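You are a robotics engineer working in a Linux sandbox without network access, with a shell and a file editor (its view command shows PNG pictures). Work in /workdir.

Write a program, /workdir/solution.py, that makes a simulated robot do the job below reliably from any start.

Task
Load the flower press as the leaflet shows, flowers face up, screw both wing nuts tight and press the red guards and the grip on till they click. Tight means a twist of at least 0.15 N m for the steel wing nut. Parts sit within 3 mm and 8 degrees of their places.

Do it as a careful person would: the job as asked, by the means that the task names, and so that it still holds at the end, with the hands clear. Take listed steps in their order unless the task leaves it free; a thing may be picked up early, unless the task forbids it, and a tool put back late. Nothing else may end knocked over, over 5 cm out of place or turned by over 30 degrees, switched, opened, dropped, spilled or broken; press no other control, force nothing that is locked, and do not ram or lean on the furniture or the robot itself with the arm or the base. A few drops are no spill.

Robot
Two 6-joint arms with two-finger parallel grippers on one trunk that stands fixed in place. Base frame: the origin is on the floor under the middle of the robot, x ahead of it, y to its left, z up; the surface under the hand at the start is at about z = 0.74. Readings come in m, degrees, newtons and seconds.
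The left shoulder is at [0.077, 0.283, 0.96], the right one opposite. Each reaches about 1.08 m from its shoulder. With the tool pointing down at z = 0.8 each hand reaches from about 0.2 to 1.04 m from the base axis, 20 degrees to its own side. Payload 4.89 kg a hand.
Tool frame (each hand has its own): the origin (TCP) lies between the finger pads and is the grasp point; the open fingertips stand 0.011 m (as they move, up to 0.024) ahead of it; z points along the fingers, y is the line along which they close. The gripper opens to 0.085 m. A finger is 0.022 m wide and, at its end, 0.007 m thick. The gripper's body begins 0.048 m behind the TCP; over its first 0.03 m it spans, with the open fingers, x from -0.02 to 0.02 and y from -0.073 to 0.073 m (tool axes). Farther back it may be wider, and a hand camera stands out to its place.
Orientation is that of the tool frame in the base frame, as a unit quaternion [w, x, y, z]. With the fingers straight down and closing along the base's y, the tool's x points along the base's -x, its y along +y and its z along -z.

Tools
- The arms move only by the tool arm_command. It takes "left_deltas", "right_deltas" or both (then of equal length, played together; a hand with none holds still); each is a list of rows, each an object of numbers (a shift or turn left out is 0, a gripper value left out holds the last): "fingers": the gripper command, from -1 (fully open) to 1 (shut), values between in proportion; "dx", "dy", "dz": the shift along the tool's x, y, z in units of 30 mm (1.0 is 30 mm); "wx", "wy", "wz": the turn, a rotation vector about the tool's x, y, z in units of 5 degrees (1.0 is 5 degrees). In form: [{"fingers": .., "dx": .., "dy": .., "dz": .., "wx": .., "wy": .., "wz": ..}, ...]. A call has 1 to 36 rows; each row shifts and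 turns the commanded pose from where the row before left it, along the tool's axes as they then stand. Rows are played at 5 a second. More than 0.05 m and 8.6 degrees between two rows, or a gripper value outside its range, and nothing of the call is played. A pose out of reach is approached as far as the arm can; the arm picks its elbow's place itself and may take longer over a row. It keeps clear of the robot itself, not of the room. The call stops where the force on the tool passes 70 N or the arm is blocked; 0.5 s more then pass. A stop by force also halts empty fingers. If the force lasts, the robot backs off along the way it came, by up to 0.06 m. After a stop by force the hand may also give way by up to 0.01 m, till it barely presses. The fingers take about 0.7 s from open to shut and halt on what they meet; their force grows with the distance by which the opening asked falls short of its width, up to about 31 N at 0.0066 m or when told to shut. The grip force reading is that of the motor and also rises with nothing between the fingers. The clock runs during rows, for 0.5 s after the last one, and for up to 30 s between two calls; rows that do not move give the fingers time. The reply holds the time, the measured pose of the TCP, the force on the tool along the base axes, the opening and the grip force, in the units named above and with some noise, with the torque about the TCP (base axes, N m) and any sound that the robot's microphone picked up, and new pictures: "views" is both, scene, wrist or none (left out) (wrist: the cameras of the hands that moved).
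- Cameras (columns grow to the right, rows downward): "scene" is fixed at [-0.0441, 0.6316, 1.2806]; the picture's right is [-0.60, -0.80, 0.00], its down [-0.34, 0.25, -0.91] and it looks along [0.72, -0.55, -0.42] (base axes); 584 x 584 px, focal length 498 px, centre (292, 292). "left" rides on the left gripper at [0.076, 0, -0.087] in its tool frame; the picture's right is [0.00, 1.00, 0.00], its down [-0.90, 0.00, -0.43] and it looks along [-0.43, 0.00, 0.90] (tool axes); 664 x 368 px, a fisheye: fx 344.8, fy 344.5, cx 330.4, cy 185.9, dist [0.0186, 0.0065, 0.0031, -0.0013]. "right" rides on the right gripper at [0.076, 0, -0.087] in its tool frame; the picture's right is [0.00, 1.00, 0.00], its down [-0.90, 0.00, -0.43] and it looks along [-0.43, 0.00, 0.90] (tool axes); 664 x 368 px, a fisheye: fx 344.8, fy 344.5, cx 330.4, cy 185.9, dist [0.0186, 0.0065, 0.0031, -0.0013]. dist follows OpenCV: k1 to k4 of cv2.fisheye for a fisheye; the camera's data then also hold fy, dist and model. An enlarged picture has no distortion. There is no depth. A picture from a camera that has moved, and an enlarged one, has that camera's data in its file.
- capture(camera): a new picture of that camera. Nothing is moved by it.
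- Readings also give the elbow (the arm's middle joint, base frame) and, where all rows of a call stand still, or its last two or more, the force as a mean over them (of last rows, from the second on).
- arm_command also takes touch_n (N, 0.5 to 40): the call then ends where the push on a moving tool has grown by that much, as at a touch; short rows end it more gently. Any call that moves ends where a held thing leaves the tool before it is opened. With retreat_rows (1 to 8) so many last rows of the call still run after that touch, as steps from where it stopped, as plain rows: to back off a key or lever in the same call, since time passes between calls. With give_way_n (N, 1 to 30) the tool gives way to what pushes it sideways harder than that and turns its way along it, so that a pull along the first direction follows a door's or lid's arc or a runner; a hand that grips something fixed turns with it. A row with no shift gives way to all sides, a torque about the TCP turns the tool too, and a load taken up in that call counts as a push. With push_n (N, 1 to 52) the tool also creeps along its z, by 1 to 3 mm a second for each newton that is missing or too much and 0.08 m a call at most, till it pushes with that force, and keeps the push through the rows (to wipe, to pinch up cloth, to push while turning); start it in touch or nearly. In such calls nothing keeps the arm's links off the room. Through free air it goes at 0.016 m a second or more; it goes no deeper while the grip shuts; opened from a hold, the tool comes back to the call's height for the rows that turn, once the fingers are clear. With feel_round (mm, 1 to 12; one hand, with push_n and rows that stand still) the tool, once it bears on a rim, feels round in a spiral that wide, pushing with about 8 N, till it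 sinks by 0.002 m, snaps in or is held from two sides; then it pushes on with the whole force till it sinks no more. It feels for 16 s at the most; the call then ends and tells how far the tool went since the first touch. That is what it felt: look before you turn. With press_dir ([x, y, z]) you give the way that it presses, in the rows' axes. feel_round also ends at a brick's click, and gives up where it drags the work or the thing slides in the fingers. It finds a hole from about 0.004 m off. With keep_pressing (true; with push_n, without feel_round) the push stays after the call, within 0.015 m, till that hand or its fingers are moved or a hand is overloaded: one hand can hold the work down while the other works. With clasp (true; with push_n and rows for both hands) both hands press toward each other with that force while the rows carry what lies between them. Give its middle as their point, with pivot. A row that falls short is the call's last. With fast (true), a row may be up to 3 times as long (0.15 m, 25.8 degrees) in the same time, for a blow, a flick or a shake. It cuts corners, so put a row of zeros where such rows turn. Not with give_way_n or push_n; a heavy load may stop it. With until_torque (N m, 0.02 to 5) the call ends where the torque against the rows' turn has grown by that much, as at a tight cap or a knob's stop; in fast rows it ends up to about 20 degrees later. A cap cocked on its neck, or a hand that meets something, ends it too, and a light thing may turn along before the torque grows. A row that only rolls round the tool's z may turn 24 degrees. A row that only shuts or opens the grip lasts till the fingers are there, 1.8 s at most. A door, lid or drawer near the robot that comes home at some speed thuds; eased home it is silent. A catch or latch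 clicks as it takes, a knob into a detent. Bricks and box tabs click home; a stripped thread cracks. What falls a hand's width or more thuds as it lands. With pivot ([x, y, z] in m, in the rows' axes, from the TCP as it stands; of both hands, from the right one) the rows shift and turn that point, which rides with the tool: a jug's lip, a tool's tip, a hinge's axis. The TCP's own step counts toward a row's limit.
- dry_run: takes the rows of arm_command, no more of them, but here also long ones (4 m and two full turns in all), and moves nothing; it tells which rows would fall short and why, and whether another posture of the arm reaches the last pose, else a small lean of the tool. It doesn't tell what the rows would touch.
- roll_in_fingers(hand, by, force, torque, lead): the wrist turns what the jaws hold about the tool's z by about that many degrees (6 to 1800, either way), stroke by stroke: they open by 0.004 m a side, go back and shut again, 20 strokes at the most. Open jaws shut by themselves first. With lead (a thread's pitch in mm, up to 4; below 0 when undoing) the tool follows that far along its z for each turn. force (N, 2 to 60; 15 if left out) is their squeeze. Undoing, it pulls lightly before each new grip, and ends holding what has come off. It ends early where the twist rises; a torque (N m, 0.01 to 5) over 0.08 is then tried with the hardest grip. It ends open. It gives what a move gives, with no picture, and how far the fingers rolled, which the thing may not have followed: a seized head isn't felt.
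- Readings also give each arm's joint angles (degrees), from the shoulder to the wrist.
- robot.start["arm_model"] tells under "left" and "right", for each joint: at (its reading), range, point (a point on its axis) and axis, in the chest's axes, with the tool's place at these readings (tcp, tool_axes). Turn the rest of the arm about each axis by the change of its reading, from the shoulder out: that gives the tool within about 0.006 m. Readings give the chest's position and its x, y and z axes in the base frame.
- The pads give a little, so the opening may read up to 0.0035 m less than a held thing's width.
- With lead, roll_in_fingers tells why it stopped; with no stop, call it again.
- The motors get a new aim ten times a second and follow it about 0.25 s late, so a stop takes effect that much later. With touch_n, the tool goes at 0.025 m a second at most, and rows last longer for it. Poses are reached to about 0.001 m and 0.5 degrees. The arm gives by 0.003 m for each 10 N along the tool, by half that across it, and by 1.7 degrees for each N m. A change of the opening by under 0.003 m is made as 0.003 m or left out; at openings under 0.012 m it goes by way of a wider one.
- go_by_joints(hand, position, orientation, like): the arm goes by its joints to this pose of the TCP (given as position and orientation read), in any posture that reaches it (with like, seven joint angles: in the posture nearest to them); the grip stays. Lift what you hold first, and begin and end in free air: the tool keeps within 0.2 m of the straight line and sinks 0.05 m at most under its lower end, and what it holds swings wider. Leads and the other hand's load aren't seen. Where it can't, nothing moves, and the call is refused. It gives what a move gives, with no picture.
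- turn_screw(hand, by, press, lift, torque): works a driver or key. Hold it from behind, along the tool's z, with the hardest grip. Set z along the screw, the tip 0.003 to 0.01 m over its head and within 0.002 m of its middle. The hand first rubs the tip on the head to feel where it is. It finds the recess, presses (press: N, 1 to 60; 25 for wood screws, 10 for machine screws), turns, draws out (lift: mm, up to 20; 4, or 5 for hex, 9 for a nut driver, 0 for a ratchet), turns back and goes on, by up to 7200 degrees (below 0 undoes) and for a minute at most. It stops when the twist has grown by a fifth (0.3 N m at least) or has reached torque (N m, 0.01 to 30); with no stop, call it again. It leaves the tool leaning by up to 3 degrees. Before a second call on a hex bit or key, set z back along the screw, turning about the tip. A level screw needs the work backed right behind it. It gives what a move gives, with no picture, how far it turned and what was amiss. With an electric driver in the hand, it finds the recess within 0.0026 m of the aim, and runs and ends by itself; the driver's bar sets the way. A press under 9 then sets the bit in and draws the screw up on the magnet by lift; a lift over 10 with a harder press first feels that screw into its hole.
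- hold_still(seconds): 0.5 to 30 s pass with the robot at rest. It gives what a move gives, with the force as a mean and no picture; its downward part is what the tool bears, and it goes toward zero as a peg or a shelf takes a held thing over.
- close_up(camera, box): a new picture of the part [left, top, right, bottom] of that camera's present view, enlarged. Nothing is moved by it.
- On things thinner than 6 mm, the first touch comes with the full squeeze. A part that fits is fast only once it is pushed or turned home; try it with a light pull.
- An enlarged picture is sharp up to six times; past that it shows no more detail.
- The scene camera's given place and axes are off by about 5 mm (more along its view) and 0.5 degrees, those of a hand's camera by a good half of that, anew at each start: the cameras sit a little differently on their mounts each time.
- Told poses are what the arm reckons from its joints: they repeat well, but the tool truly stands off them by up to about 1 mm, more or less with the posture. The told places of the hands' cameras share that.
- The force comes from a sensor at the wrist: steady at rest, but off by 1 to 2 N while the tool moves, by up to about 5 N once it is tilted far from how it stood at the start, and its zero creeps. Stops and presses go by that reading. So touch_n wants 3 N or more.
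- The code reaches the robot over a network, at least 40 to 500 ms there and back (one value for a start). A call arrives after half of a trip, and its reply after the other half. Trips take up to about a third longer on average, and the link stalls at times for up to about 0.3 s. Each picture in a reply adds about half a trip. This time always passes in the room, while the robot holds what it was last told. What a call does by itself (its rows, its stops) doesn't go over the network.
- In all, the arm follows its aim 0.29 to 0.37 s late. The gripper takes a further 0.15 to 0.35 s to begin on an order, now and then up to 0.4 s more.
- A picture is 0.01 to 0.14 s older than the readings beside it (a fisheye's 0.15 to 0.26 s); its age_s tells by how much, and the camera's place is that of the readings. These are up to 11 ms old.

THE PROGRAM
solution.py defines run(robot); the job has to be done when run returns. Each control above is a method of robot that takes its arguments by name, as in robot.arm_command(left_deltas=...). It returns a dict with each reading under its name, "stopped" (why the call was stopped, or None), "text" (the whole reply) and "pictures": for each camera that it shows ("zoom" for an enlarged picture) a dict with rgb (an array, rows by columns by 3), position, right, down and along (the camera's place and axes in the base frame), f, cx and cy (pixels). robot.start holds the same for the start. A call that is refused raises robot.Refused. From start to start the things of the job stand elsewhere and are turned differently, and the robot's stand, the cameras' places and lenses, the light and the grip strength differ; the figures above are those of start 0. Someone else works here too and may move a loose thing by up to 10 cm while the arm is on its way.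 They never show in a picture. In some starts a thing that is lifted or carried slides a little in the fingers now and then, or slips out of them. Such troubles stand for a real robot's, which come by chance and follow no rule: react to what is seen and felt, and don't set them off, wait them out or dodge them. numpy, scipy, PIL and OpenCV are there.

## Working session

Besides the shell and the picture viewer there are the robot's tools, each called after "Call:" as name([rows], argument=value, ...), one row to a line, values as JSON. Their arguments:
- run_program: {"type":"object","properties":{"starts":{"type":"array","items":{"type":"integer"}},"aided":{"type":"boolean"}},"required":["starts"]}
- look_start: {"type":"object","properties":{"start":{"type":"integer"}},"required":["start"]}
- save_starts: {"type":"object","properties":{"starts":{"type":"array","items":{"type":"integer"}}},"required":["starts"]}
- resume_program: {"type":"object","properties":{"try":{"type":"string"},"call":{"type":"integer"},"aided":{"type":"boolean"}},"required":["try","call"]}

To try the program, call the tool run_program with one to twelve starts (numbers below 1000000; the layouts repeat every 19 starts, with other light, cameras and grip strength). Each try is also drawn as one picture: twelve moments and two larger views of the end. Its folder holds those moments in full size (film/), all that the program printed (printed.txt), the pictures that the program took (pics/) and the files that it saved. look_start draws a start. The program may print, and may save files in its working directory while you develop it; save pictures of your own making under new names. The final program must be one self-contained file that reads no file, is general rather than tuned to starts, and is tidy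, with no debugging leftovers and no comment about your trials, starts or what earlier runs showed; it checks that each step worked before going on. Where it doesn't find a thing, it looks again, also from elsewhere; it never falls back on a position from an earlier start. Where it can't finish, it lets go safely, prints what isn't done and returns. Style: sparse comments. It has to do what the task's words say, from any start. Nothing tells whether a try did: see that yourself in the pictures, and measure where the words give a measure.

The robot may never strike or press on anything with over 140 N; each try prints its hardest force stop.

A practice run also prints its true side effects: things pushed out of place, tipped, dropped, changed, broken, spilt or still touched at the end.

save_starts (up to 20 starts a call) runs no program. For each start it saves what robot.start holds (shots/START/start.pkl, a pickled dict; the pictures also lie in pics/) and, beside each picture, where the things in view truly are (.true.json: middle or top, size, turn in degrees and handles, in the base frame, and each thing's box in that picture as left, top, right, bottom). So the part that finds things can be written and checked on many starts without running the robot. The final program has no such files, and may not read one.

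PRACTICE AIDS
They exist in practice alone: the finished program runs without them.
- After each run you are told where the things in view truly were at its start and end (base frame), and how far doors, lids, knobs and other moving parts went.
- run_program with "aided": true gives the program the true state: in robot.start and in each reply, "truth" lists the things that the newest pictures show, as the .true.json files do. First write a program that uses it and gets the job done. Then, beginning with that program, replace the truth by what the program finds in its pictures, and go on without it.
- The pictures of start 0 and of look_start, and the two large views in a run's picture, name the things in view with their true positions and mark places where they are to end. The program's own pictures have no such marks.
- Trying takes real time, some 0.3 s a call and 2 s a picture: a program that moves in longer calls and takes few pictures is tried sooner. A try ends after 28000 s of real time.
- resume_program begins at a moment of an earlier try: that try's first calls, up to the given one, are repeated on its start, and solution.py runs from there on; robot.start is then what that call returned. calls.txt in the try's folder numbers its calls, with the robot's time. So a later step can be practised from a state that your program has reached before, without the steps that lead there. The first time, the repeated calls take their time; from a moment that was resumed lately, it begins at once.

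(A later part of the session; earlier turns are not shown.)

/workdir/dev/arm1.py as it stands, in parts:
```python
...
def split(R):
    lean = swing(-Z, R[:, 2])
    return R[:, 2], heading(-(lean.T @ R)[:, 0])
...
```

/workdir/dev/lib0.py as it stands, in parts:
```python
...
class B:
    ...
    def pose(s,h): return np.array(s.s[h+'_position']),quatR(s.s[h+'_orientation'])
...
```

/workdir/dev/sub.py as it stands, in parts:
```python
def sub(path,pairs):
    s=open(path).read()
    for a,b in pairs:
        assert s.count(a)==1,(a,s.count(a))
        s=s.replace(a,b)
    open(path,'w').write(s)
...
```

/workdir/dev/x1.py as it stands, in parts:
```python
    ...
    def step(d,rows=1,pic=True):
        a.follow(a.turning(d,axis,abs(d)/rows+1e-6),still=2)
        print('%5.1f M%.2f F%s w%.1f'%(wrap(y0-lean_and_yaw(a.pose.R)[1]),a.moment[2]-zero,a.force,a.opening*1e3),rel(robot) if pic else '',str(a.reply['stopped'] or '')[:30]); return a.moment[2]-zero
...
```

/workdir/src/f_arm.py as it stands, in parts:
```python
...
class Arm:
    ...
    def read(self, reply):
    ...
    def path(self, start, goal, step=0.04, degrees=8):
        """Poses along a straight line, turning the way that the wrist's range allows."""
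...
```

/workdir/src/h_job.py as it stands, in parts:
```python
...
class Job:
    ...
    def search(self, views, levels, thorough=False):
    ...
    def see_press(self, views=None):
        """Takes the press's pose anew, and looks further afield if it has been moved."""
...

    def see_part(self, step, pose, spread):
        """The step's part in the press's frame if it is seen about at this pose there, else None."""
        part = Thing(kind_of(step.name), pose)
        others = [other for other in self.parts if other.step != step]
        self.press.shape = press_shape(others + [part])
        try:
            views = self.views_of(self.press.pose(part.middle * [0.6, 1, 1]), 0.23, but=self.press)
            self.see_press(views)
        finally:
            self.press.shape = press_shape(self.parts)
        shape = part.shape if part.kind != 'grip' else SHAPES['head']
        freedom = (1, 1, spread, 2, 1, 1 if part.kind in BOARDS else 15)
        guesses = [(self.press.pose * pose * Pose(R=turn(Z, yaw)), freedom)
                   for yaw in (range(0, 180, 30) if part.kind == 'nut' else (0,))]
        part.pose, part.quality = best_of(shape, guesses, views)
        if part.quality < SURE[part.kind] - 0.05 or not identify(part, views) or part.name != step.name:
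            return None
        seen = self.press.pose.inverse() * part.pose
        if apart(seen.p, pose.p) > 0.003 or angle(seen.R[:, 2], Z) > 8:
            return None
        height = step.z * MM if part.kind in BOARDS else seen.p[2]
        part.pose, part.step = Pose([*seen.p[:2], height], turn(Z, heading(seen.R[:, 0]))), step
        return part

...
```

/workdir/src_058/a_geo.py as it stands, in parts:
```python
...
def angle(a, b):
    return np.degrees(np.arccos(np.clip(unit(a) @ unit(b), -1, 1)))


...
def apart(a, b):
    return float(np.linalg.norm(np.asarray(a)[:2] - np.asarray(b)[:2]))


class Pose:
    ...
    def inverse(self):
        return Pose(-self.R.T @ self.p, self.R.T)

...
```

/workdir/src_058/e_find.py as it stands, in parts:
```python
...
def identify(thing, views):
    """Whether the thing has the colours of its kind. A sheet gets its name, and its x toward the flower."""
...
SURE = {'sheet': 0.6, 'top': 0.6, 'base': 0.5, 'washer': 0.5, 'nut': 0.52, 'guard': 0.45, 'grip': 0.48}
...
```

```bash
cd /workdir; python3 - <<'E'
import re,glob,collections,numpy as np
rows=collections.defaultdict(list)
for f in sorted(glob.glob('runs/0[3-6]*_start*/log.txt')):
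    run=f.split('/')[1]
    if int(run[:3])<39: continue
    L=open(f).read().split('\n'); step=None
    for i,l in enumerate(L):
        m=re.search(r'> (load|tighten|press_home) (\w+)@(-?\d+),(\d+)',l)
        if m: step=(m[1],m[2],m[4])
        m=re.search(r'~ see_part best_of \S+ q([\d.]+) d \[\s*(\S+)\s+(\S+)\s+(\S+?)\s*\]',l)
        if m:
            ok='None' not in L[i+1]
            rows[step[:2]].append((float(m[1]),float(m[4]),ok,run,step[2],float(m[2]),float(m[3])))
for k,v in rows.items():
    q=np.array([x[0] for x in v]); dz=np.array([x[1] for x in v])
    print(k,len(v),'q pct',np.percentile(q,[0,2,10,50]).round(2),'dz',np.percentile(dz,[0,2,50,98,100]).round(1))
    print('   low',[(x[0],x[1],x[2],x[3],x[4]) for x in sorted(v)[:5]])
    print('   rejected',[(x[0],x[1],x[3],x[4]) for x in v if not x[2]][:10])
E
```

```text
('load', 'divider') 307 q pct [0.32 0.63 0.66 0.73] dz [-5.5 -4.2 -0.1  2.   8. ]
   low [(0.32, 1.56, False, '049_start16', '16'), (0.42, 7.17, False, '043_start0', '16'), (0.53, -0.48, False, '060_start118', '32'), (0.6, 0.14, True, '056_start84', '32'), (0.61, -0.38, True, '047_start3', '32')]
   rejected [(0.75, 1.6, '043_start0', '16'), (0.75, 4.54, '043_start0', '16'), (0.67, 7.99, '043_start0', '16'), (0.42, 7.17, '043_start0', '16'), (0.75, -4.46, '043_start13', '48'), (0.8, -5.46, '043_start9', '40'), (0.72, -5.08, '043_start9', '40'), (0.76, -4.12, '047_start3', '48'), (0.78, -4.39, '048_start2', '48'), (0.32, 1.56, '049_start16', '16')]
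('load', 'pink') 64 q pct [0.73 0.73 0.79 0.82] dz [-4.3 -3.6  0.3  0.9  0.9]
   low [(0.73, -4.27, False, '044_start2', '20'), (0.73, -4.25, False, '044_start2', '20'), (0.74, 0.63, True, '060_start116', '20'), (0.75, 0.69, True, '056_start84', '20'), (0.78, 0.04, True, '060_start119', '20')]
   rejected [(0.73, -4.27, '044_start2', '20'), (0.73, -4.25, '044_start2', '20')]
('load', 'yellow') 58 q pct [0.71 0.72 0.73 0.78] dz [-0.6 -0.5 -0.1  0.5  0.9]
   low [(0.71, -0.2, True, '057_start78', '28'), (0.72, 0.47, True, '055_start63', '28'), (0.73, -0.44, True, '055_start45', '28'), (0.73, -0.43, True, '048_start17', '28'), (0.73, 0.05, True, '055_start70', '28')]
   rejected []
('load', 'blue') 58 q pct [0.74 0.75 0.79 0.81] dz [-1.5 -1.2 -0.1  1.   3.6]
   low [(0.74, 0.38, True, '060_start116', '36'), (0.75, -1.47, True, '050_start40', '36'), (0.78, -0.6, True, '057_start91', '36'), (0.78, -0.09, True, '055_start45', '36'), (0.78, -0.05, True, '048_start2', '36')]
   rejected []
('load', 'purple') 62 q pct [0.62 0.68 0.74 0.79] dz [-4.9 -4.4 -0.2  0.5  3.7]
   low [(0.62, -0.44, True, '056_start55', '44'), (0.67, -0.42, True, '058_start85', '44'), (0.72, -1.42, True, '050_start40', '44'), (0.72, -0.5, True, '060_start119', '44'), (0.73, -0.65, True, '057_start91', '44')]
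   rejected [(0.75, -4.93, '047_start7', '44'), (0.77, -4.5, '049_start10', '44'), (0.8, -4.14, '055_start63', '44'), (0.75, -3.82, '058_start87', '44')]
('load', 'top') 58 q pct [0.33 0.39 0.71 0.75] dz [-5.4 -3.6 -1.1 -0.3  0.8]
   low [(0.33, -3.8, False, '049_start16', '52'), (0.35, -5.37, False, '048_start9', '52'), (0.67, -1.17, True, '050_start49', '52'), (0.69, -1.23, True, '050_start51', '52'), (0.7, -1.67, True, '060_start124', '52')]
   rejected [(0.35, -5.37, '048_start9', '52'), (0.33, -3.8, '049_start16', '52')]
('load', 'washer') 114 q pct [0.21 0.6  0.63 0.66] dz [-4.3 -1.3 -0.2  1.1  1.6]
   low [(0.21, -4.33, False, '048_start1', '64'), (0.58, -0.99, True, '055_start58', '64'), (0.6, -0.42, True, '058_start87', '64'), (0.61, -0.1, True, '047_start12', '64'), (0.61, 0.04, True, '056_start74', '64')]
   rejected [(0.21, -4.33, '048_start1', '64')]
('load', 'nut') 111 q pct [0.27 0.57 0.63 0.68] dz [-3.  -2.7 -1.6 -0.1  4. ]
   low [(0.27, 3.43, False, '039_start14', '76'), (0.28, 3.97, False, '050_start40', '76'), (0.57, -0.29, True, '050_start47', '76'), (0.59, -2.15, True, '048_start17', '76'), (0.6, -2.21, True, '047_start0', '76')]
   rejected [(0.27, 3.43, '039_start14', '76'), (0.28, 3.97, '050_start40', '76')]
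('tighten', 'nut') 169 q pct [0.52 0.56 0.59 0.62] dz [-6.2 -5.5  0.1  1.7  4. ]
   low [(0.52, 4.01, True, '057_start91', '76'), (0.53, 0.47, True, '058_start102', '76'), (0.56, -3.5, True, '055_start67', '76'), (0.56, 0.3, True, '039_start14', '76'), (0.56, 1.15, True, '058_start96', '76')]
   rejected []
('load', 'guard') 107 q pct [0.62 0.65 0.66 0.7 ] dz [-3.  -2.8 -1.1  0.1  0.3]
   low [(0.62, -0.3, True, '058_start102', '94'), (0.64, 0.03, True, '049_start4', '94'), (0.65, -1.99, True, '055_start45', '94'), (0.65, -1.59, True, '050_start47', '94'), (0.65, -1.59, True, '055_start45', '94')]
   rejected []
('press_home', 'guard') 107 q pct [0.63 0.63 0.65 0.69] dz [-1.8 -1.3  0.3  1.4  1.6]
   low [(0.63, -1.57, True, '048_start17', '94'), (0.63, 0.55, True, '047_start5', '94'), (0.63, 1.17, True, '058_start87', '94'), (0.64, -0.83, True, '058_start85', '94'), (0.64, -0.22, True, '055_start70', '94')]
   rejected []
('load', 'grip') 52 q pct [0.59 0.6  0.64 0.68] dz [-5.7 -4.  -2.8 -1.4 -1.3]
   low [(0.59, -2.79, True, '047_start5', '58'), (0.6, -3.01, True, '060_start116', '58'), (0.61, -2.52, True, '057_start76', '58'), (0.62, -1.94, True, '058_start96', '58'), (0.64, -3.53, True, '050_start40', '58')]
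   rejected []
('press_home', 'grip') 82 q pct [0.26 0.3  0.47 0.66] dz [-5.6 -5.  -0.3  1.1  1.5]
   low [(0.26, -3.95, False, '055_start67', '58'), (0.29, -3.21, False, '055_start67', '58'), (0.3, -5.58, False, '055_start63', '58'), (0.36, -2.34, False, '055_start70', '58'), (0.43, 0.07, False, '055_start67', '58')]
   rejected [(0.45, -3.49, '055_start45', '58'), (0.47, -3.81, '055_start58', '58'), (0.3, -5.58, '055_start63', '58'), (0.47, -0.98, '055_start67', '58'), (0.26, -3.95, '055_start67', '58'), (0.29, -3.21, '055_start67', '58'), (0.43, 0.07, '055_start67', '58'), (0.44, -3.67, '055_start70', '58'), (0.36, -2.34, '055_start70', '58'), (0.57, -4.71, '055_start70', '58')]
```

```bash
cd /workdir; python3 - <<'E'
import re,glob,collections,numpy as np
for f in sorted(glob.glob('runs/0[3-6]*_start*/log.txt')):
    run=f.split('/')[1]
    if int(run[:3])<39: continue
    L=open(f).read().split('\n'); step=None
    for i,l in enumerate(L):
        m=re.search(r'> (load|tighten|press_home) (\w+)@(-?\d+),(\d+)',l)
        if m: step=(m[1],m[2],m[4])
        m=re.search(r'~ see_part best_of (\S+) q([\d.]+) d \[\s*(\S+)\s+(\S+)\s+(\S+?)\s*\]',l)
        if m and step[1] in ('divider','pink','yellow','blue','purple','top'):
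            ok='None' not in L[i+1]
            if (ok and (abs(float(m[5]))>1.9 or float(m[2])<0.635)) or (not ok and float(m[5])>-3): print(run,step,ok,l.strip()[20:])
E
cat src/c_shapes.py | sed -n 60,134p; cat dev/lib.py
```

```text
043_start0 ('load', 'divider', '16') False art best_of [v35,v36] q0.75 d [ 0.19 -0.39  1.6 ] rot [2.1 3.  0. ]
043_start0 ('load', 'divider', '16') False part best_of [v54,v55] q0.75 d [-0.72 -0.03  4.54] rot [-0.4 -0.5 -0.3]
043_start0 ('load', 'divider', '16') False part best_of [v85,v86] q0.67 d [ 0.15 -0.34  7.99] rot [1.  1.6 0.5]
043_start0 ('load', 'divider', '16') False part best_of [v118,v119] q0.42 d [-0.31  0.9   7.17] rot [ 2.7 -0.3 -0.7]
043_start6 ('load', 'divider', '32') True part best_of [v61,v62] q0.63 d [-0.59  0.03  1.01] rot [-0.9 -0.7 -0.1]
047_start3 ('load', 'divider', '32') True part best_of [v121,v122] q0.61 d [-0.8  -0.14 -0.38] rot [ 0.1 -0.7  0.4]
047_start3 ('load', 'divider', '48') True _part best_of [v223,v224] q0.62 d [-0.88  0.46 -0.58] rot [-0.5  0.3 -0.2]
049_start16 ('load', 'divider', '16') False part best_of [v47,v48] q0.32 d [0.73 1.63 1.56] rot [ 2.1 -2.3  1.3]
050_start40 ('load', 'top', '52') True part best_of [v121,v122] q0.79 d [ 0.33 -0.53 -2.49] rot [ 0.6  0.4 -0.6]
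050_start51 ('load', 'divider', '16') True part best_of [v58,v59] q0.74 d [-1.2   0.51  2.92] rot [ 4.1  1.2 -0.3]
055_start58 ('load', 'divider', '32') True part best_of [v89,v90] q0.63 d [-1.11 -0.57 -0.63] rot [-0.6  0.1  0. ]
056_start55 ('load', 'purple', '44') True part best_of [v111,v112] q0.62 d [-0.62 -0.28 -0.44] rot [ 1.3 -3.1  0.2]
056_start74 ('load', 'divider', '24') True part best_of [v73,v74] q0.63 d [-0.87 -0.49  0.47] rot [ 0.4 -0.  -0.2]
056_start84 ('load', 'divider', '32') True part best_of [v92,v93] q0.60 d [-0.27 -1.33  0.14] rot [ 1. -1. -0.]
057_start88 ('load', 'divider', '32') True part best_of [v89,v90] q0.63 d [-0.89  0.4   0.42] rot [ 1.   0.3 -0.1]
058_start96 ('load', 'divider', '48') True part best_of [v128,v129] q0.74 d [ 0.64  0.46 -2.09] rot [-0.6  0.3 -0.2]
060_start118 ('load', 'divider', '32') False part best_of [v87,v88] q0.53 d [-0.23 -1.07 -0.48] rot [ 0.9 -0.5 -0. ]
060_start118 ('load', 'divider', '32') True part best_of [v114,v115] q0.66 d [0.32 0.06 3.95] rot [-0.6  0.2  0.4]
060_start118 ('load', 'blue', '36') True part best_of [v121,v122] q0.83 d [-0.13  1.02  3.62] rot [-0.1  0.1 -0. ]
060_start118 ('load', 'divider', '40') True part best_of [v128,v129] q0.71 d [0.63 0.15 3.43] rot [-1.3  0.7 -0.3]
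060_start118 ('load', 'purple', '44') True part best_of [v135,v136] q0.79 d [ 0.25 -0.24  3.67] rot [ 1.2 -0.5  0. ]
060_start119 ('load', 'divider', '16') True part best_of [v53,v54] q0.77 d [-0.13  1.57  2.06] rot [ 2.7 -1.1  0. ]


def press_shape(parts=()):
    """The press with these parts, whose poses are given in its frame."""
    level = BASE_TOP + sum(SHEET if part.kind == 'sheet' else 12 for part in parts if part.kind in BOARDS)
    fittings = [piece for part in parts if part.kind not in BOARDS for piece in part.pieces()]
    studs = [stud(level, x) for x in (-STUD_X, STUD_X)]
    screens = [s.points for s in studs] + fittings
    extras = [s.behind(fittings) for s in studs]
    extras += [Shape(part.pieces(), map(part.pose, part.shape.rims), screens) for part in parts if part.kind == 'top']
    board = np.vstack([slab(170, 56, BASE_TOP - 1.5, 2), slab(167.5, 53.5, BASE_TOP, 2)])
    stack = [slab(157, 48.5, level, 2) if level > 60 else slab(151, 46.5, level, 2)] * bool(parts)
    return Shape([board], screens=stack + screens, extras=extras)


SHAPES = {
    'base': press_shape(),
    'sheet': Shape([slab(150, 45, 4, 2)], [ring(3.75, 4, x) for x in (-STUD_X, STUD_X)]),
    'top': Shape([slab(156, 48, 12, 3)], [ring(3.75, 12, x) for x in (-STUD_X, 0, STUD_X)]),
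    'washer': Shape([lathe((11.6, 0), (12, 0.4), (12, 4.6), (11.6, 5))], [ring(4.4, 0), ring(4.4, 5)]),
    'nut': Shape([lathe((7.2, 0), (7.2, 9)), wing(-1), wing(1)], [ring(3.1, 0), ring(3.1, 9)]),
    'guard': Shape([lathe((7, 0), (7, 13), (4, 16))], [ring(4, 16), ring(3, 0)]),
    'grip': Shape([lathe((3, 0), (3.9, 1), (3.9, 10)), lathe((8, 10), (8, 18.2)),
                   lathe((8, 18.2), (14, 22.2), (14, 30), (9.3, 35))], [ring(9.3, 35)]),
}
SHAPES['head'] = Shape(SHAPES['grip'].pieces[1:], SHAPES['grip'].rims)


class Thing:
    def __init__(self, kind, pose, name=None, quality=0.0):
        self.kind, self.pose, self.name, self.quality = kind, pose, name or kind, quality
        self.shape, self.step = SHAPES[kind], None

    @property
    def middle(self):
        return self.pose(self.shape.middle)

    def at(self, pose):
        other = copy.copy(self)
        other.pose = pose
        return other

    def contains(self, point, margin):
        return (np.abs(self.pose.inverse()(point) - self.shape.middle) < self.shape.size / 2 + margin).all()

    def pieces(self):
        return [self.pose(piece) for piece in self.shape.pieces + self.shape.screens]

    def cloud(self):
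        return self.pose(self.shape.cloud)


def finger_reach(opening):
    """How far the fingertips stand ahead of the TCP."""
    return 0.011 + 0.0572 * (np.sqrt(1 - ((opening / 2 - 0.0052) / 0.0572) ** 2) - 0.758)


# The hand as boxes: x range, y range and z range in the tool frame.
BODY = np.array([((-20, 20), (-42, 42), (-99, -47)), ((-40, 40), (-40, 40), (-300, -98)),
                 ((-54, -29), (-14, 14), (-118, -80)), ((38, 70), (-8, 8), (-124, -100)),
                 ((62, 98), (-14, 14), (-113, -79))], float)


def finger_boxes(opening):
    half, tip, boxes = opening / 2 / MM, finger_reach(opening) / MM, []
    for s in (-1, 1):
        boxes += [((-11, 11), sorted((s * half, s * (half + 7.5))), (tip - 38, tip)),
                  ((-9, 9), sorted((s * half, s * (half + 14))), (tip - 38, tip - 7)),
                  ((-14, 14), sorted((s * half, s * (half + 31))), (-75, tip - 36)),
                  ((-14, 14), sorted((s * 40, s * (63 + half / 4))), (-82, -50))]
    return np.array(boxes)


def gripper_boxes(opening):
    return np.vstack([BODY, finger_boxes(opening)])
exec(open('/workdir/dev/common.py').read())
import multiprocessing as mp, re
cv2.setNumThreads(1); np.set_printoptions(precision=3,suppress=True,linewidth=200)
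O=pickle.load(open('/workdir/data/all.pkl','rb'))
NEED={'divider':5,'washer':2,'nut':2,'guard':2,'blank':0}
def things_of(s):
    out,err=O[s]; T=[]
    for o in sorted(out,key=lambda o:-o['q']):
        if sum(t.name==o['name'] for t in T)<NEED.get(o['name'],1): T.append(Thing(o['kind'],Pose(o['p'],o['R']),o['name'],o['q']))
    return T,err
class Fake:
    start={'pictures':{'left':{},'right':{}}}
    for n,y in (('left',.5),('right',-.5)): start.update({n+'_orientation':[0,0,1,0],n+'_position':[.5,y,1.],n+'_contact_force':[0]*3,n+'_moment':[0]*3,n+'_grip_width':.085})
def views(run,ns):
    L=pickle.load(open(f'/workdir/runs/{run}/log.pkl','rb')); out=[]
    for n in ns:
        p=L[n]; p['rgb']=cv2.imdecode(p['enc'],1); e=[q for q in L if q['hand']==p['hand']][-1]['error']
        v=prepare(View(p,e,Pose(*p['tool']),p['opening'])); v.n=n; v.pic=p; out.append(v)
    return out
def setup(s,V=None):
    T,err=things_of(s); V=V or [v for v in loadf(f'/workdir/data/{s}.pkl',err) if v.tag=='survey']
    j=Job(Fake); j.press=[t for t in T if t.kind=='base'][0]; j.things=[t for t in T if t.kind!='base']
    j.press.pose=Pose([*j.press.pose.p[:2],.74],turn(Z,heading(j.press.pose.R[:,0])))
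    for t in j.things:
        tr=min(truth(s),key=lambda r:apart(r['centre'],t.middle))
        if t.kind in ('nut','guard','grip'):
            a=t.pose.R[:,2]; R=swing(a,Z if t.kind=='guard' else without(a,Z))@t.pose.R
            if t.kind=='nut': R=swing(R[:,0],without(R[:,0],Z))@R
            t.pose=Pose([*t.middle[:2],.74+{'nut':.0072,'guard':.008,'grip':.014}[t.kind]],R)*Pose(-t.shape.middle)
        else:
            if tr['tilt']<1: t.pose=Pose(t.pose.p,swing(t.pose.R[:,2],Z)@t.pose.R)
            t.pose=t.pose.shifted(Z*max(tr['centre'][2]-t.middle[2],.74-t.cloud()[:,2].min()))
    j.ground.survey(V,T); j.V=V
    return j
def mosaic(g,V,rows=(110,345),cols=(0,467),k=1.5):
    acc=np.zeros(g.grid.shape,float); n=np.zeros(g.grid.shape[:2])+1e-6
    for v in V:
        m=sees(v,g.grid); acc+=from_above(v,v.rgb,g.grid)*m[...,None]; n+=m
    im=(acc/n[...,None]).astype(np.uint8); im2=im.copy()
    im2[g.height==g.RAIL]=(255,0,255); im2[g.height==g.LUMP]=(0,0,255); im2[~g.inside]//=2
    return [cv2.resize(np.ascontiguousarray(i.transpose(1,0,2)[::-1,::-1][slice(*rows),slice(*cols)]),None,fx=k,fy=k) for i in (im,im2)]
def desc(m,t):
    if not m: return 'None'
    tool=t.pose*m.grasp.held.inverse(); T=m.place.pose*m.grasp.held.inverse()
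    return '%s%.1f/%.0f>%.0f%s'%(m.arm.name[0],m.cost,angle(tool.R[:,2],-Z),angle(T.R[:,2],-Z),'d%d'%m.drop if m.drop>11 else '')
```

```bash
cd /workdir; cp -r src src_060; python3 - <<'E'
import sys; sys.path.insert(0,'dev')
from sub import *
sub('src/h_job.py',[
("""    def see_part(self, step, pose, spread):
""","""    def see_part(self, step, pose, spread, count=2):
"""),
("""0.23, but=self.press)
            self.see_press(views)""","""0.23, count, but=self.press)
            self.see_press(views)"""),
("""        if part.quality < SURE[part.kind] - 0.05 or not identify(part, views) or part.name != step.name:
            return None
        seen = self.press.pose.inverse() * part.pose
        if apart(seen.p, pose.p) > 0.003 or angle(seen.R[:, 2], Z) > 8:
            return None
""","""        # A sheet on the stack has faint edges, but its colours tell it from the one beneath.
        allowance = 0.15 if part.kind == 'sheet' and others else 0.05
        there = part.quality > SURE[part.kind] - allowance and identify(part, views) and part.name == step.name
        seen = self.press.pose.inverse() * part.pose
        if not there or apart(seen.p, pose.p) > 0.003 or angle(seen.R[:, 2], Z) > 8:
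            return self.see_part(step, pose, spread, 4) if count < 4 else None
"""),
])
E
grep -n "washer" runs/060_start119/log.txt | cut -c1-220 | head -80
```

```text
82: 167.8 #63    = inspect True washer(692.9 413.7 746.8 y-85.9 t0.6) q0.84
88: 195.6 #73    = inspect True washer(679.7 322.3 744.0 y-87.7 t20.0) q0.91
113:      washer(692.9 413.7 746.8 y-85.9 t0.6) q0.84 
115:      washer(679.7 322.3 744.0 y-87.7 t20.0) q0.91 
326: 864.6 #359  > load washer@-61,64
330: 881.7 #365   = inspect True washer(679.8 322.4 744.0 y-0.9 t20.4) q0.91
331: 881.7 #365   > take washer(679.8 322.4 744.0 y-0.9 t20.4) q0.91 Move[left c1.7 d5.5 drop5 to(873.3 -72.4 803.5 y110.9 t0.0)]
334: 896.9 #372   ! take Trouble('the fingers did not close on the washer')
335: 896.9 #372  ! load Trouble('the fingers did not close on the washer')
337: 896.9 #372  > load washer@-61,64
341: 907.0 #377   = inspect True washer(692.9 413.4 747.2 y-80.8 t0.9) q0.83
342: 907.0 #377   > take washer(692.9 413.4 747.2 y-80.8 t0.9) q0.83 Move[left c1.6 d5.5 drop4 to(873.3 -72.4 803.5 y-69.1 t0.0)]
345: 924.8 #383   ! take Trouble('the fingers did not close on the washer')
346: 924.8 #383  ! load Trouble('the fingers did not close on the washer')
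348: 924.8 #383  > load washer@-61,64
352: 935.6 #388   = inspect True washer(682.8 404.5 744.8 y-90.0 t24.5) q0.90
353: 935.6 #388   > take washer(682.8 404.5 744.8 y-90.0 t24.5) q0.90 Move[left c1.9 d5.5 drop4 to(873.3 -72.4 803.5 y35.9 t0.0)]
356: 949.5 #394   = took washer(-4.0 0.0 25.2 y-76.4 t160.3) q0.90 tool (676.2 405.5 769.1 y13 t6.7) w 0.0235
357: 949.5 #394   > put_on washer@-61,64 Move[left c1.9 d5.5 drop4 to(873.3 -72.4 803.5 y35.9 t0.0)]
362: 967.0 #403    = release washer(872.4 -71.9 807.1 y35.8 t0.4) q0.90 rel (-61.7 -0.1 67.1 y-120.2 t0.4) tool (870.5 -70.4 833.3 y140 t16.1)
364: 967.0 #403  > load washer@-61,64
368: 983.1 #408   = see_part washer(-60.5 0.5 63.3 y-119.9 t0.0) q0.66
370: 983.1 #408  > load washer@61,64
374: 998.4 #414   = inspect True washer(676.3 326.6 740.2 y1.0 t1.0) q0.84
375: 998.4 #414   > take washer(676.3 326.6 740.2 y1.0 t1.0) q0.84 Move[left c1.1 d2.4 drop1 to(762.1 -22.2 803.4 y-114.1 t0.0)]
378:1008.3 #419   ! take Trouble('something is in the way of the fingers at the washer')
379:1008.3 #419  ! load Trouble('something is in the way of the fingers at the washer')
381:1008.3 #419  > load washer@61,64
385:1018.6 #424   = inspect True washer(676.4 326.6 740.1 y-1.0 t0.7) q0.83
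386:1018.6 #424   > take washer(676.4 326.6 740.1 y-1.0 t0.7) q0.83 Move[left c1.1 d2.4 drop1 to(762.1 -22.2 803.4 y-9.1 t0.0)]
389:1030.2 #429   ! take Trouble('something is in the way of the fingers at the washer')
390:1030.2 #429  ! load Trouble('something is in the way of the fingers at the washer')
392:1030.2 #429  > load washer@61,64
396:1038.7 #434   = inspect True washer(676.3 326.8 740.1 y8.0 t0.5) q0.84
397:1038.7 #434   > take washer(676.3 326.8 740.1 y8.0 t0.5) q0.84 Move[left c1.3 d2.5 drop2 to(762.1 -22.2 803.4 y-54.1 t0.0)]
400:1049.1 #439   ! take Trouble('something is in the way of the fingers at the washer')
401:1049.1 #439  ! load Trouble('something is in the way of the fingers at the washer')
403:1049.1 #439  > load washer@61,64
407:1058.1 #444   = inspect True washer(676.3 326.7 740.1 y61.0 t0.6) q0.84
408:1058.1 #444   > take washer(676.3 326.7 740.1 y61.0 t0.6) q0.84 Move[left c1.3 d2.5 drop2 to(762.1 -22.2 803.4 y80.9 t0.0)]
411:1070.4 #449   ! take Trouble('something is in the way of the fingers at the washer')
412:1070.4 #449  ! load Trouble('something is in the way of the fingers at the washer')
414:1070.4 #449  > load washer@61,64
418:1079.1 #454   = inspect True washer(676.7 326.8 740.1 y59.9 t0.5) q0.84
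421:1079.1 #454   > drag washer(676.7 326.8 740.1 y59.9 t0.5) q0.84
429:1096.3 #462  > load washer@61,64
434:1129.6 #475     = inspect True washer(662.3 323.1 740.3 y1.1 t1.7) q0.85
438:1139.6 #479   = inspect True washer(662.4 323.2 740.1 y61.1 t0.6) q0.84
439:1139.6 #479   > take washer(662.4 323.2 740.1 y61.1 t0.6) q0.84 Move[left c0.8 d2.5 drop2 to(762.1 -22.2 803.4 y35.9 t0.0)]
442:1153.5 #485   = took washer(0.1 -0.0 23.4 y118.7 t179.8) q0.84 tool (662.6 323.0 763.4 y-0 t0.6) w 0.0235
443:1153.5 #485   > put_on washer@61,64 Move[left c0.8 d2.5 drop2 to(762.1 -22.2 803.4 y35.9 t0.0)]
449:1173.2 #497    = release washer(761.7 -22.1 807.6 y35.8 t0.3) q0.84 rel (60.8 -0.3 67.9 y-120.1 t0.3) tool (762.4 -22.3 830.8 y-25 t0.4)
451:1173.2 #497  > load washer@61,64
455:1181.6 #502   = see_part washer(60.4 0.0 64.0 y-121.2 t0.0) q0.64
```

```bash
cd /workdir; cat src/g_plan.py
```

```text
# ---------------------------------------------------------------- planning (gaps and depths in mm)

Hold = namedtuple('Hold', 'width z deepest least lean drop')
HOLDS = {'sheet': Hold(45, 2, 9.5, 0.5, 36, 25), 'top': Hold(48, 6, 6, 0, 36, 25), 'base': Hold(56, 10, 7, 0, 0, 0),
         'washer': Hold(24, 2.5, 5.5, 0.7, 36, 7), 'nut': Hold(38, 13, 7, 3, 4, 3), 'guard': Hold(14, 9, 5, 1, 25, 3),
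         'grip': Hold(28, 26, 7, 2, 56, 3)}
LEANS = (0, 10, -10, 20, -20, 35, -35, 45, -45, 55, -55)
SPARE = 10
NOTHING = np.zeros((0, 3))
STANDOFF = Pose(-Z * 0.04)

Grasp = namedtuple('Grasp', 'cost held depth')
Place = namedtuple('Place', 'cost pose rise lean drop spin above', defaults=(0, 0))
Move = namedtuple('Move', 'cost arm grasp place drop')


def height_of(pose, boxes):
    return (pose.p[2] - TABLE) / MM + (boxes * pose.R[2][:, None]).min(2).sum(1).min()


def bounds(shape):
    return np.array([np.stack([piece.min(0), piece.max(0)], 1) for piece in shape.pieces + shape.screens]) / MM


class Space:
    """Obstacles as points; rails and unknown lumps, which fingers had better avoid; and grasps that have failed."""

    def __init__(self, clouds, rails=NOTHING, lumps=NOTHING, failed=()):
        self.known, self.rails, self.lumps, self.failed = np.vstack(clouds), rails, lumps, failed
        self.points = np.vstack([self.known, lumps])

    def gap(self, pose, boxes, points=None):
        points = self.points if points is None else points
        local = pose.inverse()(points[points[:, 2] > TABLE + (height_of(pose, boxes) - 25) * MM]) / MM
        local = local[((local > boxes.min((0, 2)) - 25) & (local < boxes.max((0, 2)) + 25)).all(1)]
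        outside = np.maximum(np.maximum(boxes[:, None, :, 0] - local, local - boxes[:, None, :, 1]), 0)
        return np.sqrt((outside ** 2).sum(2).min(initial=625))

    def room(self, arm, tool, opening):
        """The gap between the arm and anything else; beyond the fingers 6 mm more are kept."""
        fingers, joints = finger_boxes(opening), arm.joints(tool)
        near = self.points[self.points[:, 2] > joints[:, 2].min() - 0.09]
        wrist = min(joints[:, 2].min() - TABLE, cdist(joints, near).min(initial=1)) / MM - 60
        body = min(self.gap(tool, BODY), height_of(tool, BODY), wrist)
        return min(body - 6, self.gap(tool, fingers, self.known), height_of(tool, fingers) + 4)

    def free(self, arm, tool, opening, margin):
        if arm.load:
            pose, boxes = tool * arm.load.pose, bounds(arm.load.shape)
            if min(self.gap(pose, boxes), height_of(pose, boxes) - 12) < margin:
                return False
        return self.room(arm, tool, opening) >= margin and height_of(tool, gripper_boxes(opening)) >= margin + 12

    def route(self, arm, goal, opening):
        """Three legs of poses that go up, across and down, no higher than is needed."""
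        start = arm.aim
        for margin in (12, 4):
            for floor in min(start.p[2], goal.p[2]) + np.arange(0, 0.3, 0.02):
                over = [arm.drawn_in(pose.shifted(Z * max(0, floor - pose.p[2]))) for pose in (start, goal)]
                across = [arm.drawn_in(pose) for pose in over[:1] + arm.path(*over, step=0.02)]
                if all(self.free(arm, pose, opening, margin) for pose in across):
                    legs = [arm.path(start, over[0]), map(arm.drawn_in, arm.path(*over, 0.036)),
                            arm.path(over[1], goal)]
                    return [leg + leg[-1:] for leg in map(list, legs)]
        raise Trouble(f'the {arm.name} hand finds no free way')


def closing_axes(thing):
    length, side, axis = thing.pose.R.T
    if thing.kind in BOARDS:
        level = unit(np.cross(Z, length)) * np.sign(axis[2])
        return [side] + [unit(side + level), level] * bool(angle(side, level) > 4)
    if thing.kind == 'nut':
        return [length]
    if abs(axis[2]) > 0.98:
        return [without(turn(Z, yaw) @ X, axis) for yaw in range(0, 180, 15)]
    return [turn(axis, degrees) @ unit(np.cross(axis, Z)) for degrees in (0, -12, 12)]


def pad_point(depth, down, width):
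    """The middle of the line across the pad that lies this far above its lowest corner."""
    x = np.sign(down[0]) * (11 - min(22, depth / max(abs(down[0]), 1e-6)) / 2)
    back = (depth + max(0, depth - 22 * abs(down[0]))) / down[2] / 2
    return np.array([x * MM, 0, finger_reach(width * MM) - back * MM])


def grasps(thing):
    """Ways to take a thing, each with the thing's pose in the tool frame."""
    hold, (length, _, axis), board = HOLDS[thing.kind], thing.pose.R.T, thing.kind in BOARDS
    up = axis if board or thing.kind == 'washer' else Z
    fingers = finger_boxes((hold.width + SPARE) * MM)
    for y, flip, lean in itertools.product(closing_axes(thing), (1, -1), LEANS):
        R = axes(y * flip, turn(y, lean) @ without(-up, y))
        down, uneven = R.T @ without(-up, y), hold.width / 2 * abs(y @ up) * board
        for rank, offset in enumerate((10, -10, 30, -30, 50, -50) if board else (0,)):
            contact = thing.pose(Z * hold.z * MM) - length * np.sign(length @ R[:, 0]) * offset * MM
            tool = lambda depth: Pose(contact - R @ pad_point(depth + uneven, down, hold.width), R)
            deepest = hold.deepest - max(0, 0.7 - height_of(tool(hold.deepest), fingers))
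            for depth in {deepest, min(deepest, hold.least + 2.7)} if deepest >= hold.least else ():
                cost = (abs(lean) + angle(R[:, 2], -Z)) / 50 + 0.15 * rank + 0.1 * uneven + 0.2 * (hold.deepest - depth)
                for shift in (0, -3, 3):
                    yield Grasp(cost + abs(shift) / 6, Pose(Y * shift * MM) * tool(depth).inverse() * thing.pose, depth)


def place_strain(arm, place, held):
    tool = place.pose * held.inverse()
    lean, roll = angle(tool.R[:, 2], -Z), arm.posture(tool)[1]
    if tool.p[2] < place.above or lean > place.lean or roll + place.spin > ROLL_RANGE:
        return np.inf
    return place.cost + arm.strain(tool) + arm.strain(tool.shifted(Z * place.rise)) / 2


def release_height(arm, place, held, width, space):
    """How far above its place the thing has to be let go for the hand to stay clear, or None."""
    def clear(drop):
        tool = place.pose.shifted(Z * drop * MM) * held.inverse()
        return height_of(tool, gripper_boxes(width * MM)) > 0 and all(
            space.room(arm, tool, opening * MM) >= 1 for opening in (width + SPARE, width))

    return next(filter(clear, range(place.drop + 1))) if clear(place.drop) else None


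def failures(thing, tools):
    """Those of the failed grasps that were aimed at this thing."""
    return [tool for tool in tools if thing.contains(tool(Z * 0.018), 0.015)]


def plan(arms, thing, places, before, after):
    """The cheapest way to bring the thing to one of the places, or None. The spaces are with and without it."""
    width, best = HOLDS[thing.kind].width, Move(np.inf, None, None, None, None)
    failed = failures(thing, before.failed)
    if len(failed) > 4:
        return None
    uprights = {tuple(place.pose.R[2].round(3)) for place in places}
    picks = [(grasp.cost + arm.strain(tool) + arm.strain((tool * STANDOFF).shifted(Z * 0.01)) / 2, arm, grasp, tool)
             for grasp in grasps(thing) if any(angle(grasp.held.R @ up, -Z) <= places[0].lean for up in uprights)
             for tool in [thing.pose * grasp.held.inverse()] for arm in arms]
    for cost, arm, grasp, tool in sorted(picks, key=lambda pick: pick[0]):
        if cost + min(place.cost for place in places) >= best.cost:
            break
        room, hand = before.room(arm, tool, (width + SPARE) * MM), gripper_boxes((width + SPARE) * MM)
        if room < 1 or (bumps := before.gap(tool, hand, before.lumps) < 1) and failed:
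            continue
        cost += 0.3 * max(0, 4 - room) + 0.3 * (before.gap(tool, hand, before.rails) < 2) + 2 * bumps
        cost += 1.5 * sum(apart(tool.p, p.p) < 0.012 and angle(tool.R[:, 2], p.R[:, 2]) < 8 and
                          abs(tool.R[:, 1] @ p.R[:, 1]) > 0.93 for p in failed)
        held = Pose(-Y * grasp.held(thing.shape.middle)[1]) * grasp.held
        options = [(cost + place_strain(arm, place, held), place) for place in places if cost + place.cost < best.cost]
        for total, place in sorted(options, key=lambda option: option[0])[:60]:
            drop = release_height(arm, place, held, width, after) if total < best.cost else None
            if drop is not None and total + 0.06 * drop < best.cost:
                best = Move(total + 0.06 * drop, arm, grasp, place, drop)
    return best if best.arm else None


def over_press(press, x, height, R=downward()):
    return Pose(press.pose([x * MM, 0, height * MM]), R)


@cache
def stop_poses(end):
    """Costs and poses of shut fingers beside this end of the stack, on the side to which tightening turns it."""
    found, gap = [], Space([skin(slab(157, 48.5, STACK_TOP, 2)) + Z, SHAPES['base'].cloud + Z]).gap
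    for lean, bearing, roll in itertools.product((25, 35, 45), range(-25, 126, 25), range(0, 360, 45)):
        z = turn(Z, -bearing) @ turn(Y, lean * end) @ -Z
        tips = np.array([65 * end, -30 * end, 48]) * MM
        tool = Pose(tips - z * finger_reach(0), axes(without(Y, z), z) @ turn(Z, roll))
        while gap(tool.shifted(Z), gripper_boxes(0)) < 1.5:
            tool = tool.shifted(-Y * end * MM)
        slack = abs(tool(Z * finger_reach(0))[1]) / MM - 33
        found.append(((abs(lean - 35) + abs(bearing - 50) / 2) / 40 + slack / 6, tool))
    return found


def teams(arms, press, x, space, reserve=0.0):
    """Ways to tighten the nut at x, best first: the turning arm, the other arm and its pose as a stop."""
    found, low, high = [], over_press(press, x, 95), over_press(press, x, 140)
    rings = [(56, z) for z in range(70, 340, 10)] + [(100, z) for z in range(163, 215, 10)]
    swept = Space([lathe(*rings) + press.pose([x * MM, 0, 0])])
    for (cost, stop), (worker, helper) in itertools.product(stop_poses(-np.sign(x)), (arms, arms[::-1])):
        stop = press.pose * stop
        cost += worker.strain(high, reserve) + helper.strain(stop, reserve) + helper.strain(stop * STANDOFF, reserve)
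        if cost < np.inf:
            wrists = cdist(helper.joints(stop), worker.joints(low)).min() / MM - 120
            gap = min(wrists, 2 * swept.room(helper, stop, 0) + 20)
            found += [(cost + max(0, 60 - gap) / 15, worker, helper, stop)] * bool(gap > 30)
    return (team[1:] for team in sorted(found, key=lambda team: team[0]) if space.room(team[2], team[3], 0) >= 1)


def handy(arms, press, reserve=0.0):
    """Whether both hands reach the press's middle, and one of them each stud from straight above."""
    reaches = lambda arm, *where: arm.strain(over_press(press, *where), reserve) < np.inf
    leaning = [turn(press.pose.R[:, 1], lean) @ downward() for lean in (0, 20, -20)]
    return (all(any(reaches(arm, x, 152) for arm in arms) for x in (-STUD_X, 0, STUD_X)) and
            all(any(reaches(arm, 0, 135, R) for R in leaning) for arm in arms))
```

```bash
cd /workdir; sed -n 326,347p runs/060_start119/log.txt | cut -c1-260; sed -n 370,412p runs/060_start119/log.txt | cut -c1-260; cat src/f_arm.py | sed -n 75,189p
```

```text
 864.6 #359  > load washer@-61,64
 864.6 #359   > look_for_lost
 881.7 #365    ~ examine best_of [v118,v119] q0.91 d [ 0.08  0.11 -0.9 ] rot [-30.   -2.8  82.1]
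 881.7 #365    ~ examine best_of [v118,v119] q0.91 d [0.   0.   0.02] rot [ 0.4 -0.4  0. ]
 881.7 #365   = inspect True washer(679.8 322.4 744.0 y-0.9 t20.4) q0.91
 881.7 #365   > take washer(679.8 322.4 744.0 y-0.9 t20.4) q0.91 Move[left c1.7 d5.5 drop5 to(873.3 -72.4 803.5 y110.9 t0.0)]
 887.5 #368    ~ take fit [v120] q0.75 d [-0.53 -0.21 -0.35] rot [-0.  -0.2 -0. ]
 895.0 #371    . l {} [674.3 323.3 768.9] F [-0.2, 0.1, 1.4] M [0.04, -0.02, 0.0] w 0.0 stopped in row 1 (left hand): the held thing left the tool; the commanded pose is now the measured one
 896.9 #372   ! take Trouble('the fingers did not close on the washer')
 896.9 #372  ! load Trouble('the fingers did not close on the washer')
 896.9 #372  > recover
 896.9 #372  > load washer@-61,64
 896.9 #372   > look_for_lost
 907.0 #377    ~ examine best_of [v121,v122] q0.84 d [ 0.03 -0.3   0.44] rot [-0.4  0.6  1.2]
 907.0 #377    ~ examine best_of [v121,v122] q0.83 d [ 0.    0.   -0.01] rot [ 0.4 -0.1  3.8]
 907.0 #377   = inspect True washer(692.9 413.4 747.2 y-80.8 t0.9) q0.83
 907.0 #377   > take washer(692.9 413.4 747.2 y-80.8 t0.9) q0.83 Move[left c1.6 d5.5 drop4 to(873.3 -72.4 803.5 y-69.1 t0.0)]
 915.9 #380    ~ take fit [v123] q0.86 d [ 0.12 -0.06  0.11] rot [-0.6 -0.7 -0.1]
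 920.5 #381    . l {'touch_n': 4} [689.3 416.9 773.5] F [0.0, -0.6, 0.3] M [0.06, -0.05, -0.01] w 0.0341 stopped in row 15 (left hand): the force on the tool changed by as much as was asked; the commanded pose now lies on the row's line, as far along as t
 924.8 #383   ! take Trouble('the fingers did not close on the washer')
 924.8 #383  ! load Trouble('the fingers did not close on the washer')
 924.8 #383  > recover
 983.1 #408  > load washer@61,64
 983.1 #408   > look_for_lost
 998.4 #414    ~ examine best_of [v131,v132] q0.84 d [-2.65  4.27 -4.45] rot [-2.5 21.   1.1]
 998.4 #414    ~ examine best_of [v131,v132] q0.84 d [ 0. -0. -0.] rot [0.3 0.3 0.4]
 998.4 #414   = inspect True washer(676.3 326.6 740.2 y1.0 t1.0) q0.84
 998.4 #414   > take washer(676.3 326.6 740.2 y1.0 t1.0) q0.84 Move[left c1.1 d2.4 drop1 to(762.1 -22.2 803.4 y-114.1 t0.0)]
1003.2 #417    ~ take fit [v133] q0.93 d [ 0.1  -0.47 -0.26] rot [-0.3 -0.1 -0. ]
1007.0 #418    . l {'touch_n': 4} [676.5 326.4 771.3] F [-0.2, -0.1, 0.4] M [0.01, 0.0, -0.01] w 0.0341 stopped in row 13 (left hand): the force on the tool changed by as much as was asked; the commanded pose now lies on the row's line, as far along as t
1008.3 #419   ! take Trouble('something is in the way of the fingers at the washer')
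1008.3 #419  ! load Trouble('something is in the way of the fingers at the washer')
1008.3 #419  > recover
1008.3 #419  > load washer@61,64
1008.3 #419   > look_for_lost
1018.6 #424    ~ examine best_of [v134,v135] q0.83 d [ 0.03  0.01 -1.11] rot [-0.6 -0.9 -2.8]
1018.6 #424    ~ examine best_of [v134,v135] q0.83 d [0. 0. 0.] rot [-0.2 -0.3  0.8]
1018.6 #424   = inspect True washer(676.4 326.6 740.1 y-1.0 t0.7) q0.83
1018.6 #424   > take washer(676.4 326.6 740.1 y-1.0 t0.7) q0.83 Move[left c1.1 d2.4 drop1 to(762.1 -22.2 803.4 y-9.1 t0.0)]
1025.2 #427    ~ take fit [v136] q0.84 d [-0.44  0.26 -0.14] rot [ 0.2  0.1 -0.1]
1028.8 #428    . l {'touch_n': 4} [676.1 327.6 771.3] F [-0.4, -0.2, -0.3] M [0.02, -0.03, 0.0] w 0.0336 stopped in row 12 (left hand): the force on the tool changed by as much as was asked; the commanded pose now lies on the row's line, as far along as t
1030.2 #429   ! take Trouble('something is in the way of the fingers at the washer')
1030.2 #429  ! load Trouble('something is in the way of the fingers at the washer')
1030.2 #429  > recover
1030.2 #429  > load washer@61,64
1030.2 #429   > look_for_lost
1038.7 #434    ~ examine best_of [v137,v138] q0.84 d [-0.11  0.19 -1.05] rot [ 0.5 -0.1  4.4]
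1038.7 #434    ~ examine best_of [v137,v138] q0.84 d [-0.   -0.    0.01] rot [-0.  -0.   4.6]
1038.7 #434   = inspect True washer(676.3 326.8 740.1 y8.0 t0.5) q0.84
1038.7 #434   > take washer(676.3 326.8 740.1 y8.0 t0.5) q0.84 Move[left c1.3 d2.5 drop2 to(762.1 -22.2 803.4 y-54.1 t0.0)]
1044.0 #437    ~ take fit [v139] q0.71 d [-0.21 -0.39 -0.13] rot [-0.3  0.1 -0.1]
1047.8 #438    . l {'touch_n': 4} [675.8 327.3 770.6] F [0.3, 0.0, -0.1] M [0.01, 0.01, -0.02] w 0.0341 stopped in row 13 (left hand): the force on the tool changed by as much as was asked; the commanded pose now lies on the row's line, as far along as t
1049.1 #439   ! take Trouble('something is in the way of the fingers at the washer')
1049.1 #439  ! load Trouble('something is in the way of the fingers at the washer')
1049.1 #439  > recover
1049.1 #439  > load washer@61,64
1049.1 #439   > look_for_lost
1058.1 #444    ~ examine best_of [v140,v141] q0.84 d [ 0.06 -0.08 -0.82] rot [-0.3  1.  53.1]
1058.1 #444    ~ examine best_of [v140,v141] q0.84 d [ 0.    0.   -0.01] rot [-0.1 -0.  -0.1]
1058.1 #444   = inspect True washer(676.3 326.7 740.1 y61.0 t0.6) q0.84
1058.1 #444   > take washer(676.3 326.7 740.1 y61.0 t0.6) q0.84 Move[left c1.3 d2.5 drop2 to(762.1 -22.2 803.4 y80.9 t0.0)]
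1065.4 #447    ~ take fit [v142] q0.84 d [-0.12  0.21 -0.11] rot [ 0.4 -0.1 -0. ]
1069.1 #448    . l {'touch_n': 4} [675.9 327.8 771. ] F [-0.2, -0.3, 0.2] M [0.03, -0.02, -0.02] w 0.0336 stopped in row 12 (left hand): the force on the tool changed by as much as was asked; the commanded pose now lies on the row's line, as far along as t
1070.4 #449   ! take Trouble('something is in the way of the fingers at the washer')
1070.4 #449  ! load Trouble('something is in the way of the fingers at the washer')

    def cloud(self):
        hand = [self.pose(box(*b)) for b in gripper_boxes(self.opening)]
        return np.vstack(hand + [joint + 0.06 * unit(box(*[(-1, 0, 1)] * 3)) for joint in self.joints(self.pose)])

    def strain(self, pose, reserve=0.0):
        """The cost of standing at this pose; infinite where the arm cannot."""
        (stretch, roll, _), across = self.posture(pose), -pose.p[1] * self.side
        if not 0.25 < stretch < LONGEST - reserve or abs(roll) > ROLL_RANGE or across > 0.22:
            return np.inf
        return 10 * max(0, stretch - 0.76) + abs(roll) / 400 + 2 * max(0, across)

    def drawn_in(self, pose):
        stretch, _, azimuth = self.posture(pose)
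        return pose.shifted(turn(Z, azimuth) @ X * 1.1 * min(0, LONGEST + 0.005 - stretch))

    def path(self, start, goal, step=0.04, degrees=8):
        """Poses along a straight line, turning the way that the wrist's range allows."""
        ends = []
        for pose in (start, goal):
            lean, yaw = lean_and_yaw(pose.R)
            _, roll, azimuth = self.posture(pose)
            ends.append((lean, azimuth - roll + wrap(yaw - azimuth + roll)))
        (lean0, yaw0), (lean1, yaw1) = ends
        leaning = angle(lean0, lean1)
        spin = np.hypot(leaning, abs(yaw1 - yaw0) + leaning * angle(lean0, -Z) / 100)
        count = int(np.ceil(max(np.linalg.norm(goal.p - start.p) / step, spin / degrees, 1e-6)))
        return [Pose(start.p + t * (goal.p - start.p),
                     swing(-Z, turn(np.cross(lean0, lean1), t * leaning) @ lean0) @ downward(yaw0 + t * (yaw1 - yaw0)))
                for t in np.arange(1, count + 1) / count]

    def follow(self, poses, opening=None, still=1, **options):
        """Plays the poses as rows. Tells whether the arm stopped early."""
        rows, first, poses = [], self.aim, list(poses)
        poses += poses[-1:] * still
        for a, b in zip([self.aim] + poses, poses):
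            d = a.inverse() * b
            values = np.concatenate([d.p / 0.03, np.degrees(Rotation.from_matrix(d.R).as_rotvec()) / 5])
            rows.append(dict(zip(('dx', 'dy', 'dz', 'wx', 'wy', 'wz'), np.round(values, 6).tolist())))
        if opening is not None:
            rows[0]['fingers'] = float(np.clip(1 - 2 * opening / 0.085, -1, 1))
        for i in range(0, len(rows), 36):
            self.read(self.robot.arm_command(**{self.name + '_deltas': rows[i:i + 36]}, **options))
            if self.reply['stopped']:
                break
        stopped = bool(self.reply['stopped'])
        self.aim = self.pose if stopped or 'push_n' in options else poses[-1]
        if stopped and 'touch_n' in options:
            near = min(poses, key=lambda pose: np.linalg.norm(pose.p - self.pose.p))
            way = unit(poses[-1].p - first.p)
            self.aim = near.shifted(way * (way @ (self.pose.p - near.p)))
        if self.load and ('left the tool' in str(self.reply['stopped']) or self.opening < 0.004):
            raise Trouble(f'the {self.load.name} slipped out')
        return stopped

    def move(self, goal):
        return self.follow(self.path(self.aim, goal))

    def feel(self, goal, newtons=4, slow=0.012):
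        """Goes toward the goal, the last part slowly. Tells whether it touched something."""
        way = goal.p - self.aim.p
        near = goal.shifted(-unit(way) * min(slow, np.linalg.norm(way)))
        return self.follow(self.path(self.aim, near, 0.005) + self.path(near, goal, 0.0015), touch_n=newtons)

    def push(self, newtons, poses=None, **options):
        """Presses straight down, at rest or along these poses."""
        down = (self.aim.R.T @ -Z).tolist()
        return self.follow(poses or [self.aim] * 5, push_n=newtons, press_dir=down, **options)

    def slide(self, way):
        """Draws the fingertips along under a light push. Tells whether something stopped them."""
        for _ in range(int(np.linalg.norm(way) / 0.005)):
            stopped = self.push(4, self.path(self.aim, self.aim.shifted(unit(way) * 0.005), 0.002))
            if stopped or np.hypot(*self.force[:2]) > 9:
                return True
        return False

    def turning(self, degrees, about, step=5):
        """Poses of a clockwise turn about the upright through this point."""
        turns = np.linspace(0, degrees, int(np.ceil(abs(degrees) / step)) + 1)[1:]
        return [Pose(about, turn(-Z, t)) * Pose(-about) * self.aim for t in turns]

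    def settle(self, goal):
        """Moves to the goal and corrects what the arm misses it by."""
        for tolerance in (0.45, 0.55, 0.65, 0.75, 0.85, 1.5):
            if self.move(goal):
                break
            spin = np.degrees(Rotation.from_matrix(goal.R.T @ self.pose.R).as_rotvec())
            shift = self.pose.p - goal.p
            shifted = max(np.hypot(*shift[:2]), abs(shift[2]) / 1.5) > tolerance * MM
            turned = max(abs(spin[2]) * 2, np.hypot(*spin[:2])) > tolerance
            if not (shifted or turned):
                return
            self.aim = Pose(self.pose.p if shifted else goal.p, self.pose.R if turned else goal.R)
        raise Trouble(f'the {self.name} hand does not come to its place')

    def grip(self, opening):
        self.load = None
        self.follow([self.aim], opening, still=0)
        return self.opening

    def look(self, at=None, width=1.0):
        """An enlarged picture about this point, some width metres across."""
        centre, half = np.array([332.0, 184.0]), 184
        camera = self.pose * CAMERA_MOUNT
        if at is not None:
            right, down, along = camera.R.T
            lens = View(dict(self.lens, position=camera.p, right=right, down=down, along=along), self.camera_error)
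            half = int(np.clip(lens.f * width / 2 / np.linalg.norm(at - camera.p), 56, 184))
            centre = np.clip(lens.project(at), half, [664 - half, 368 - half]).round()
        reply = self.robot.close_up(camera=self.name, box=[int(v) for v in (*(centre - half), *(centre + half))])
        picture = reply['pictures']['zoom']
        offset = picture['position'] - camera.p
        self.bias, self.pose, self.aim = self.bias + offset, self.pose.shifted(offset), self.aim.shifted(offset)
        return prepare(View(picture, self.camera_error, self.pose, self.opening))
```

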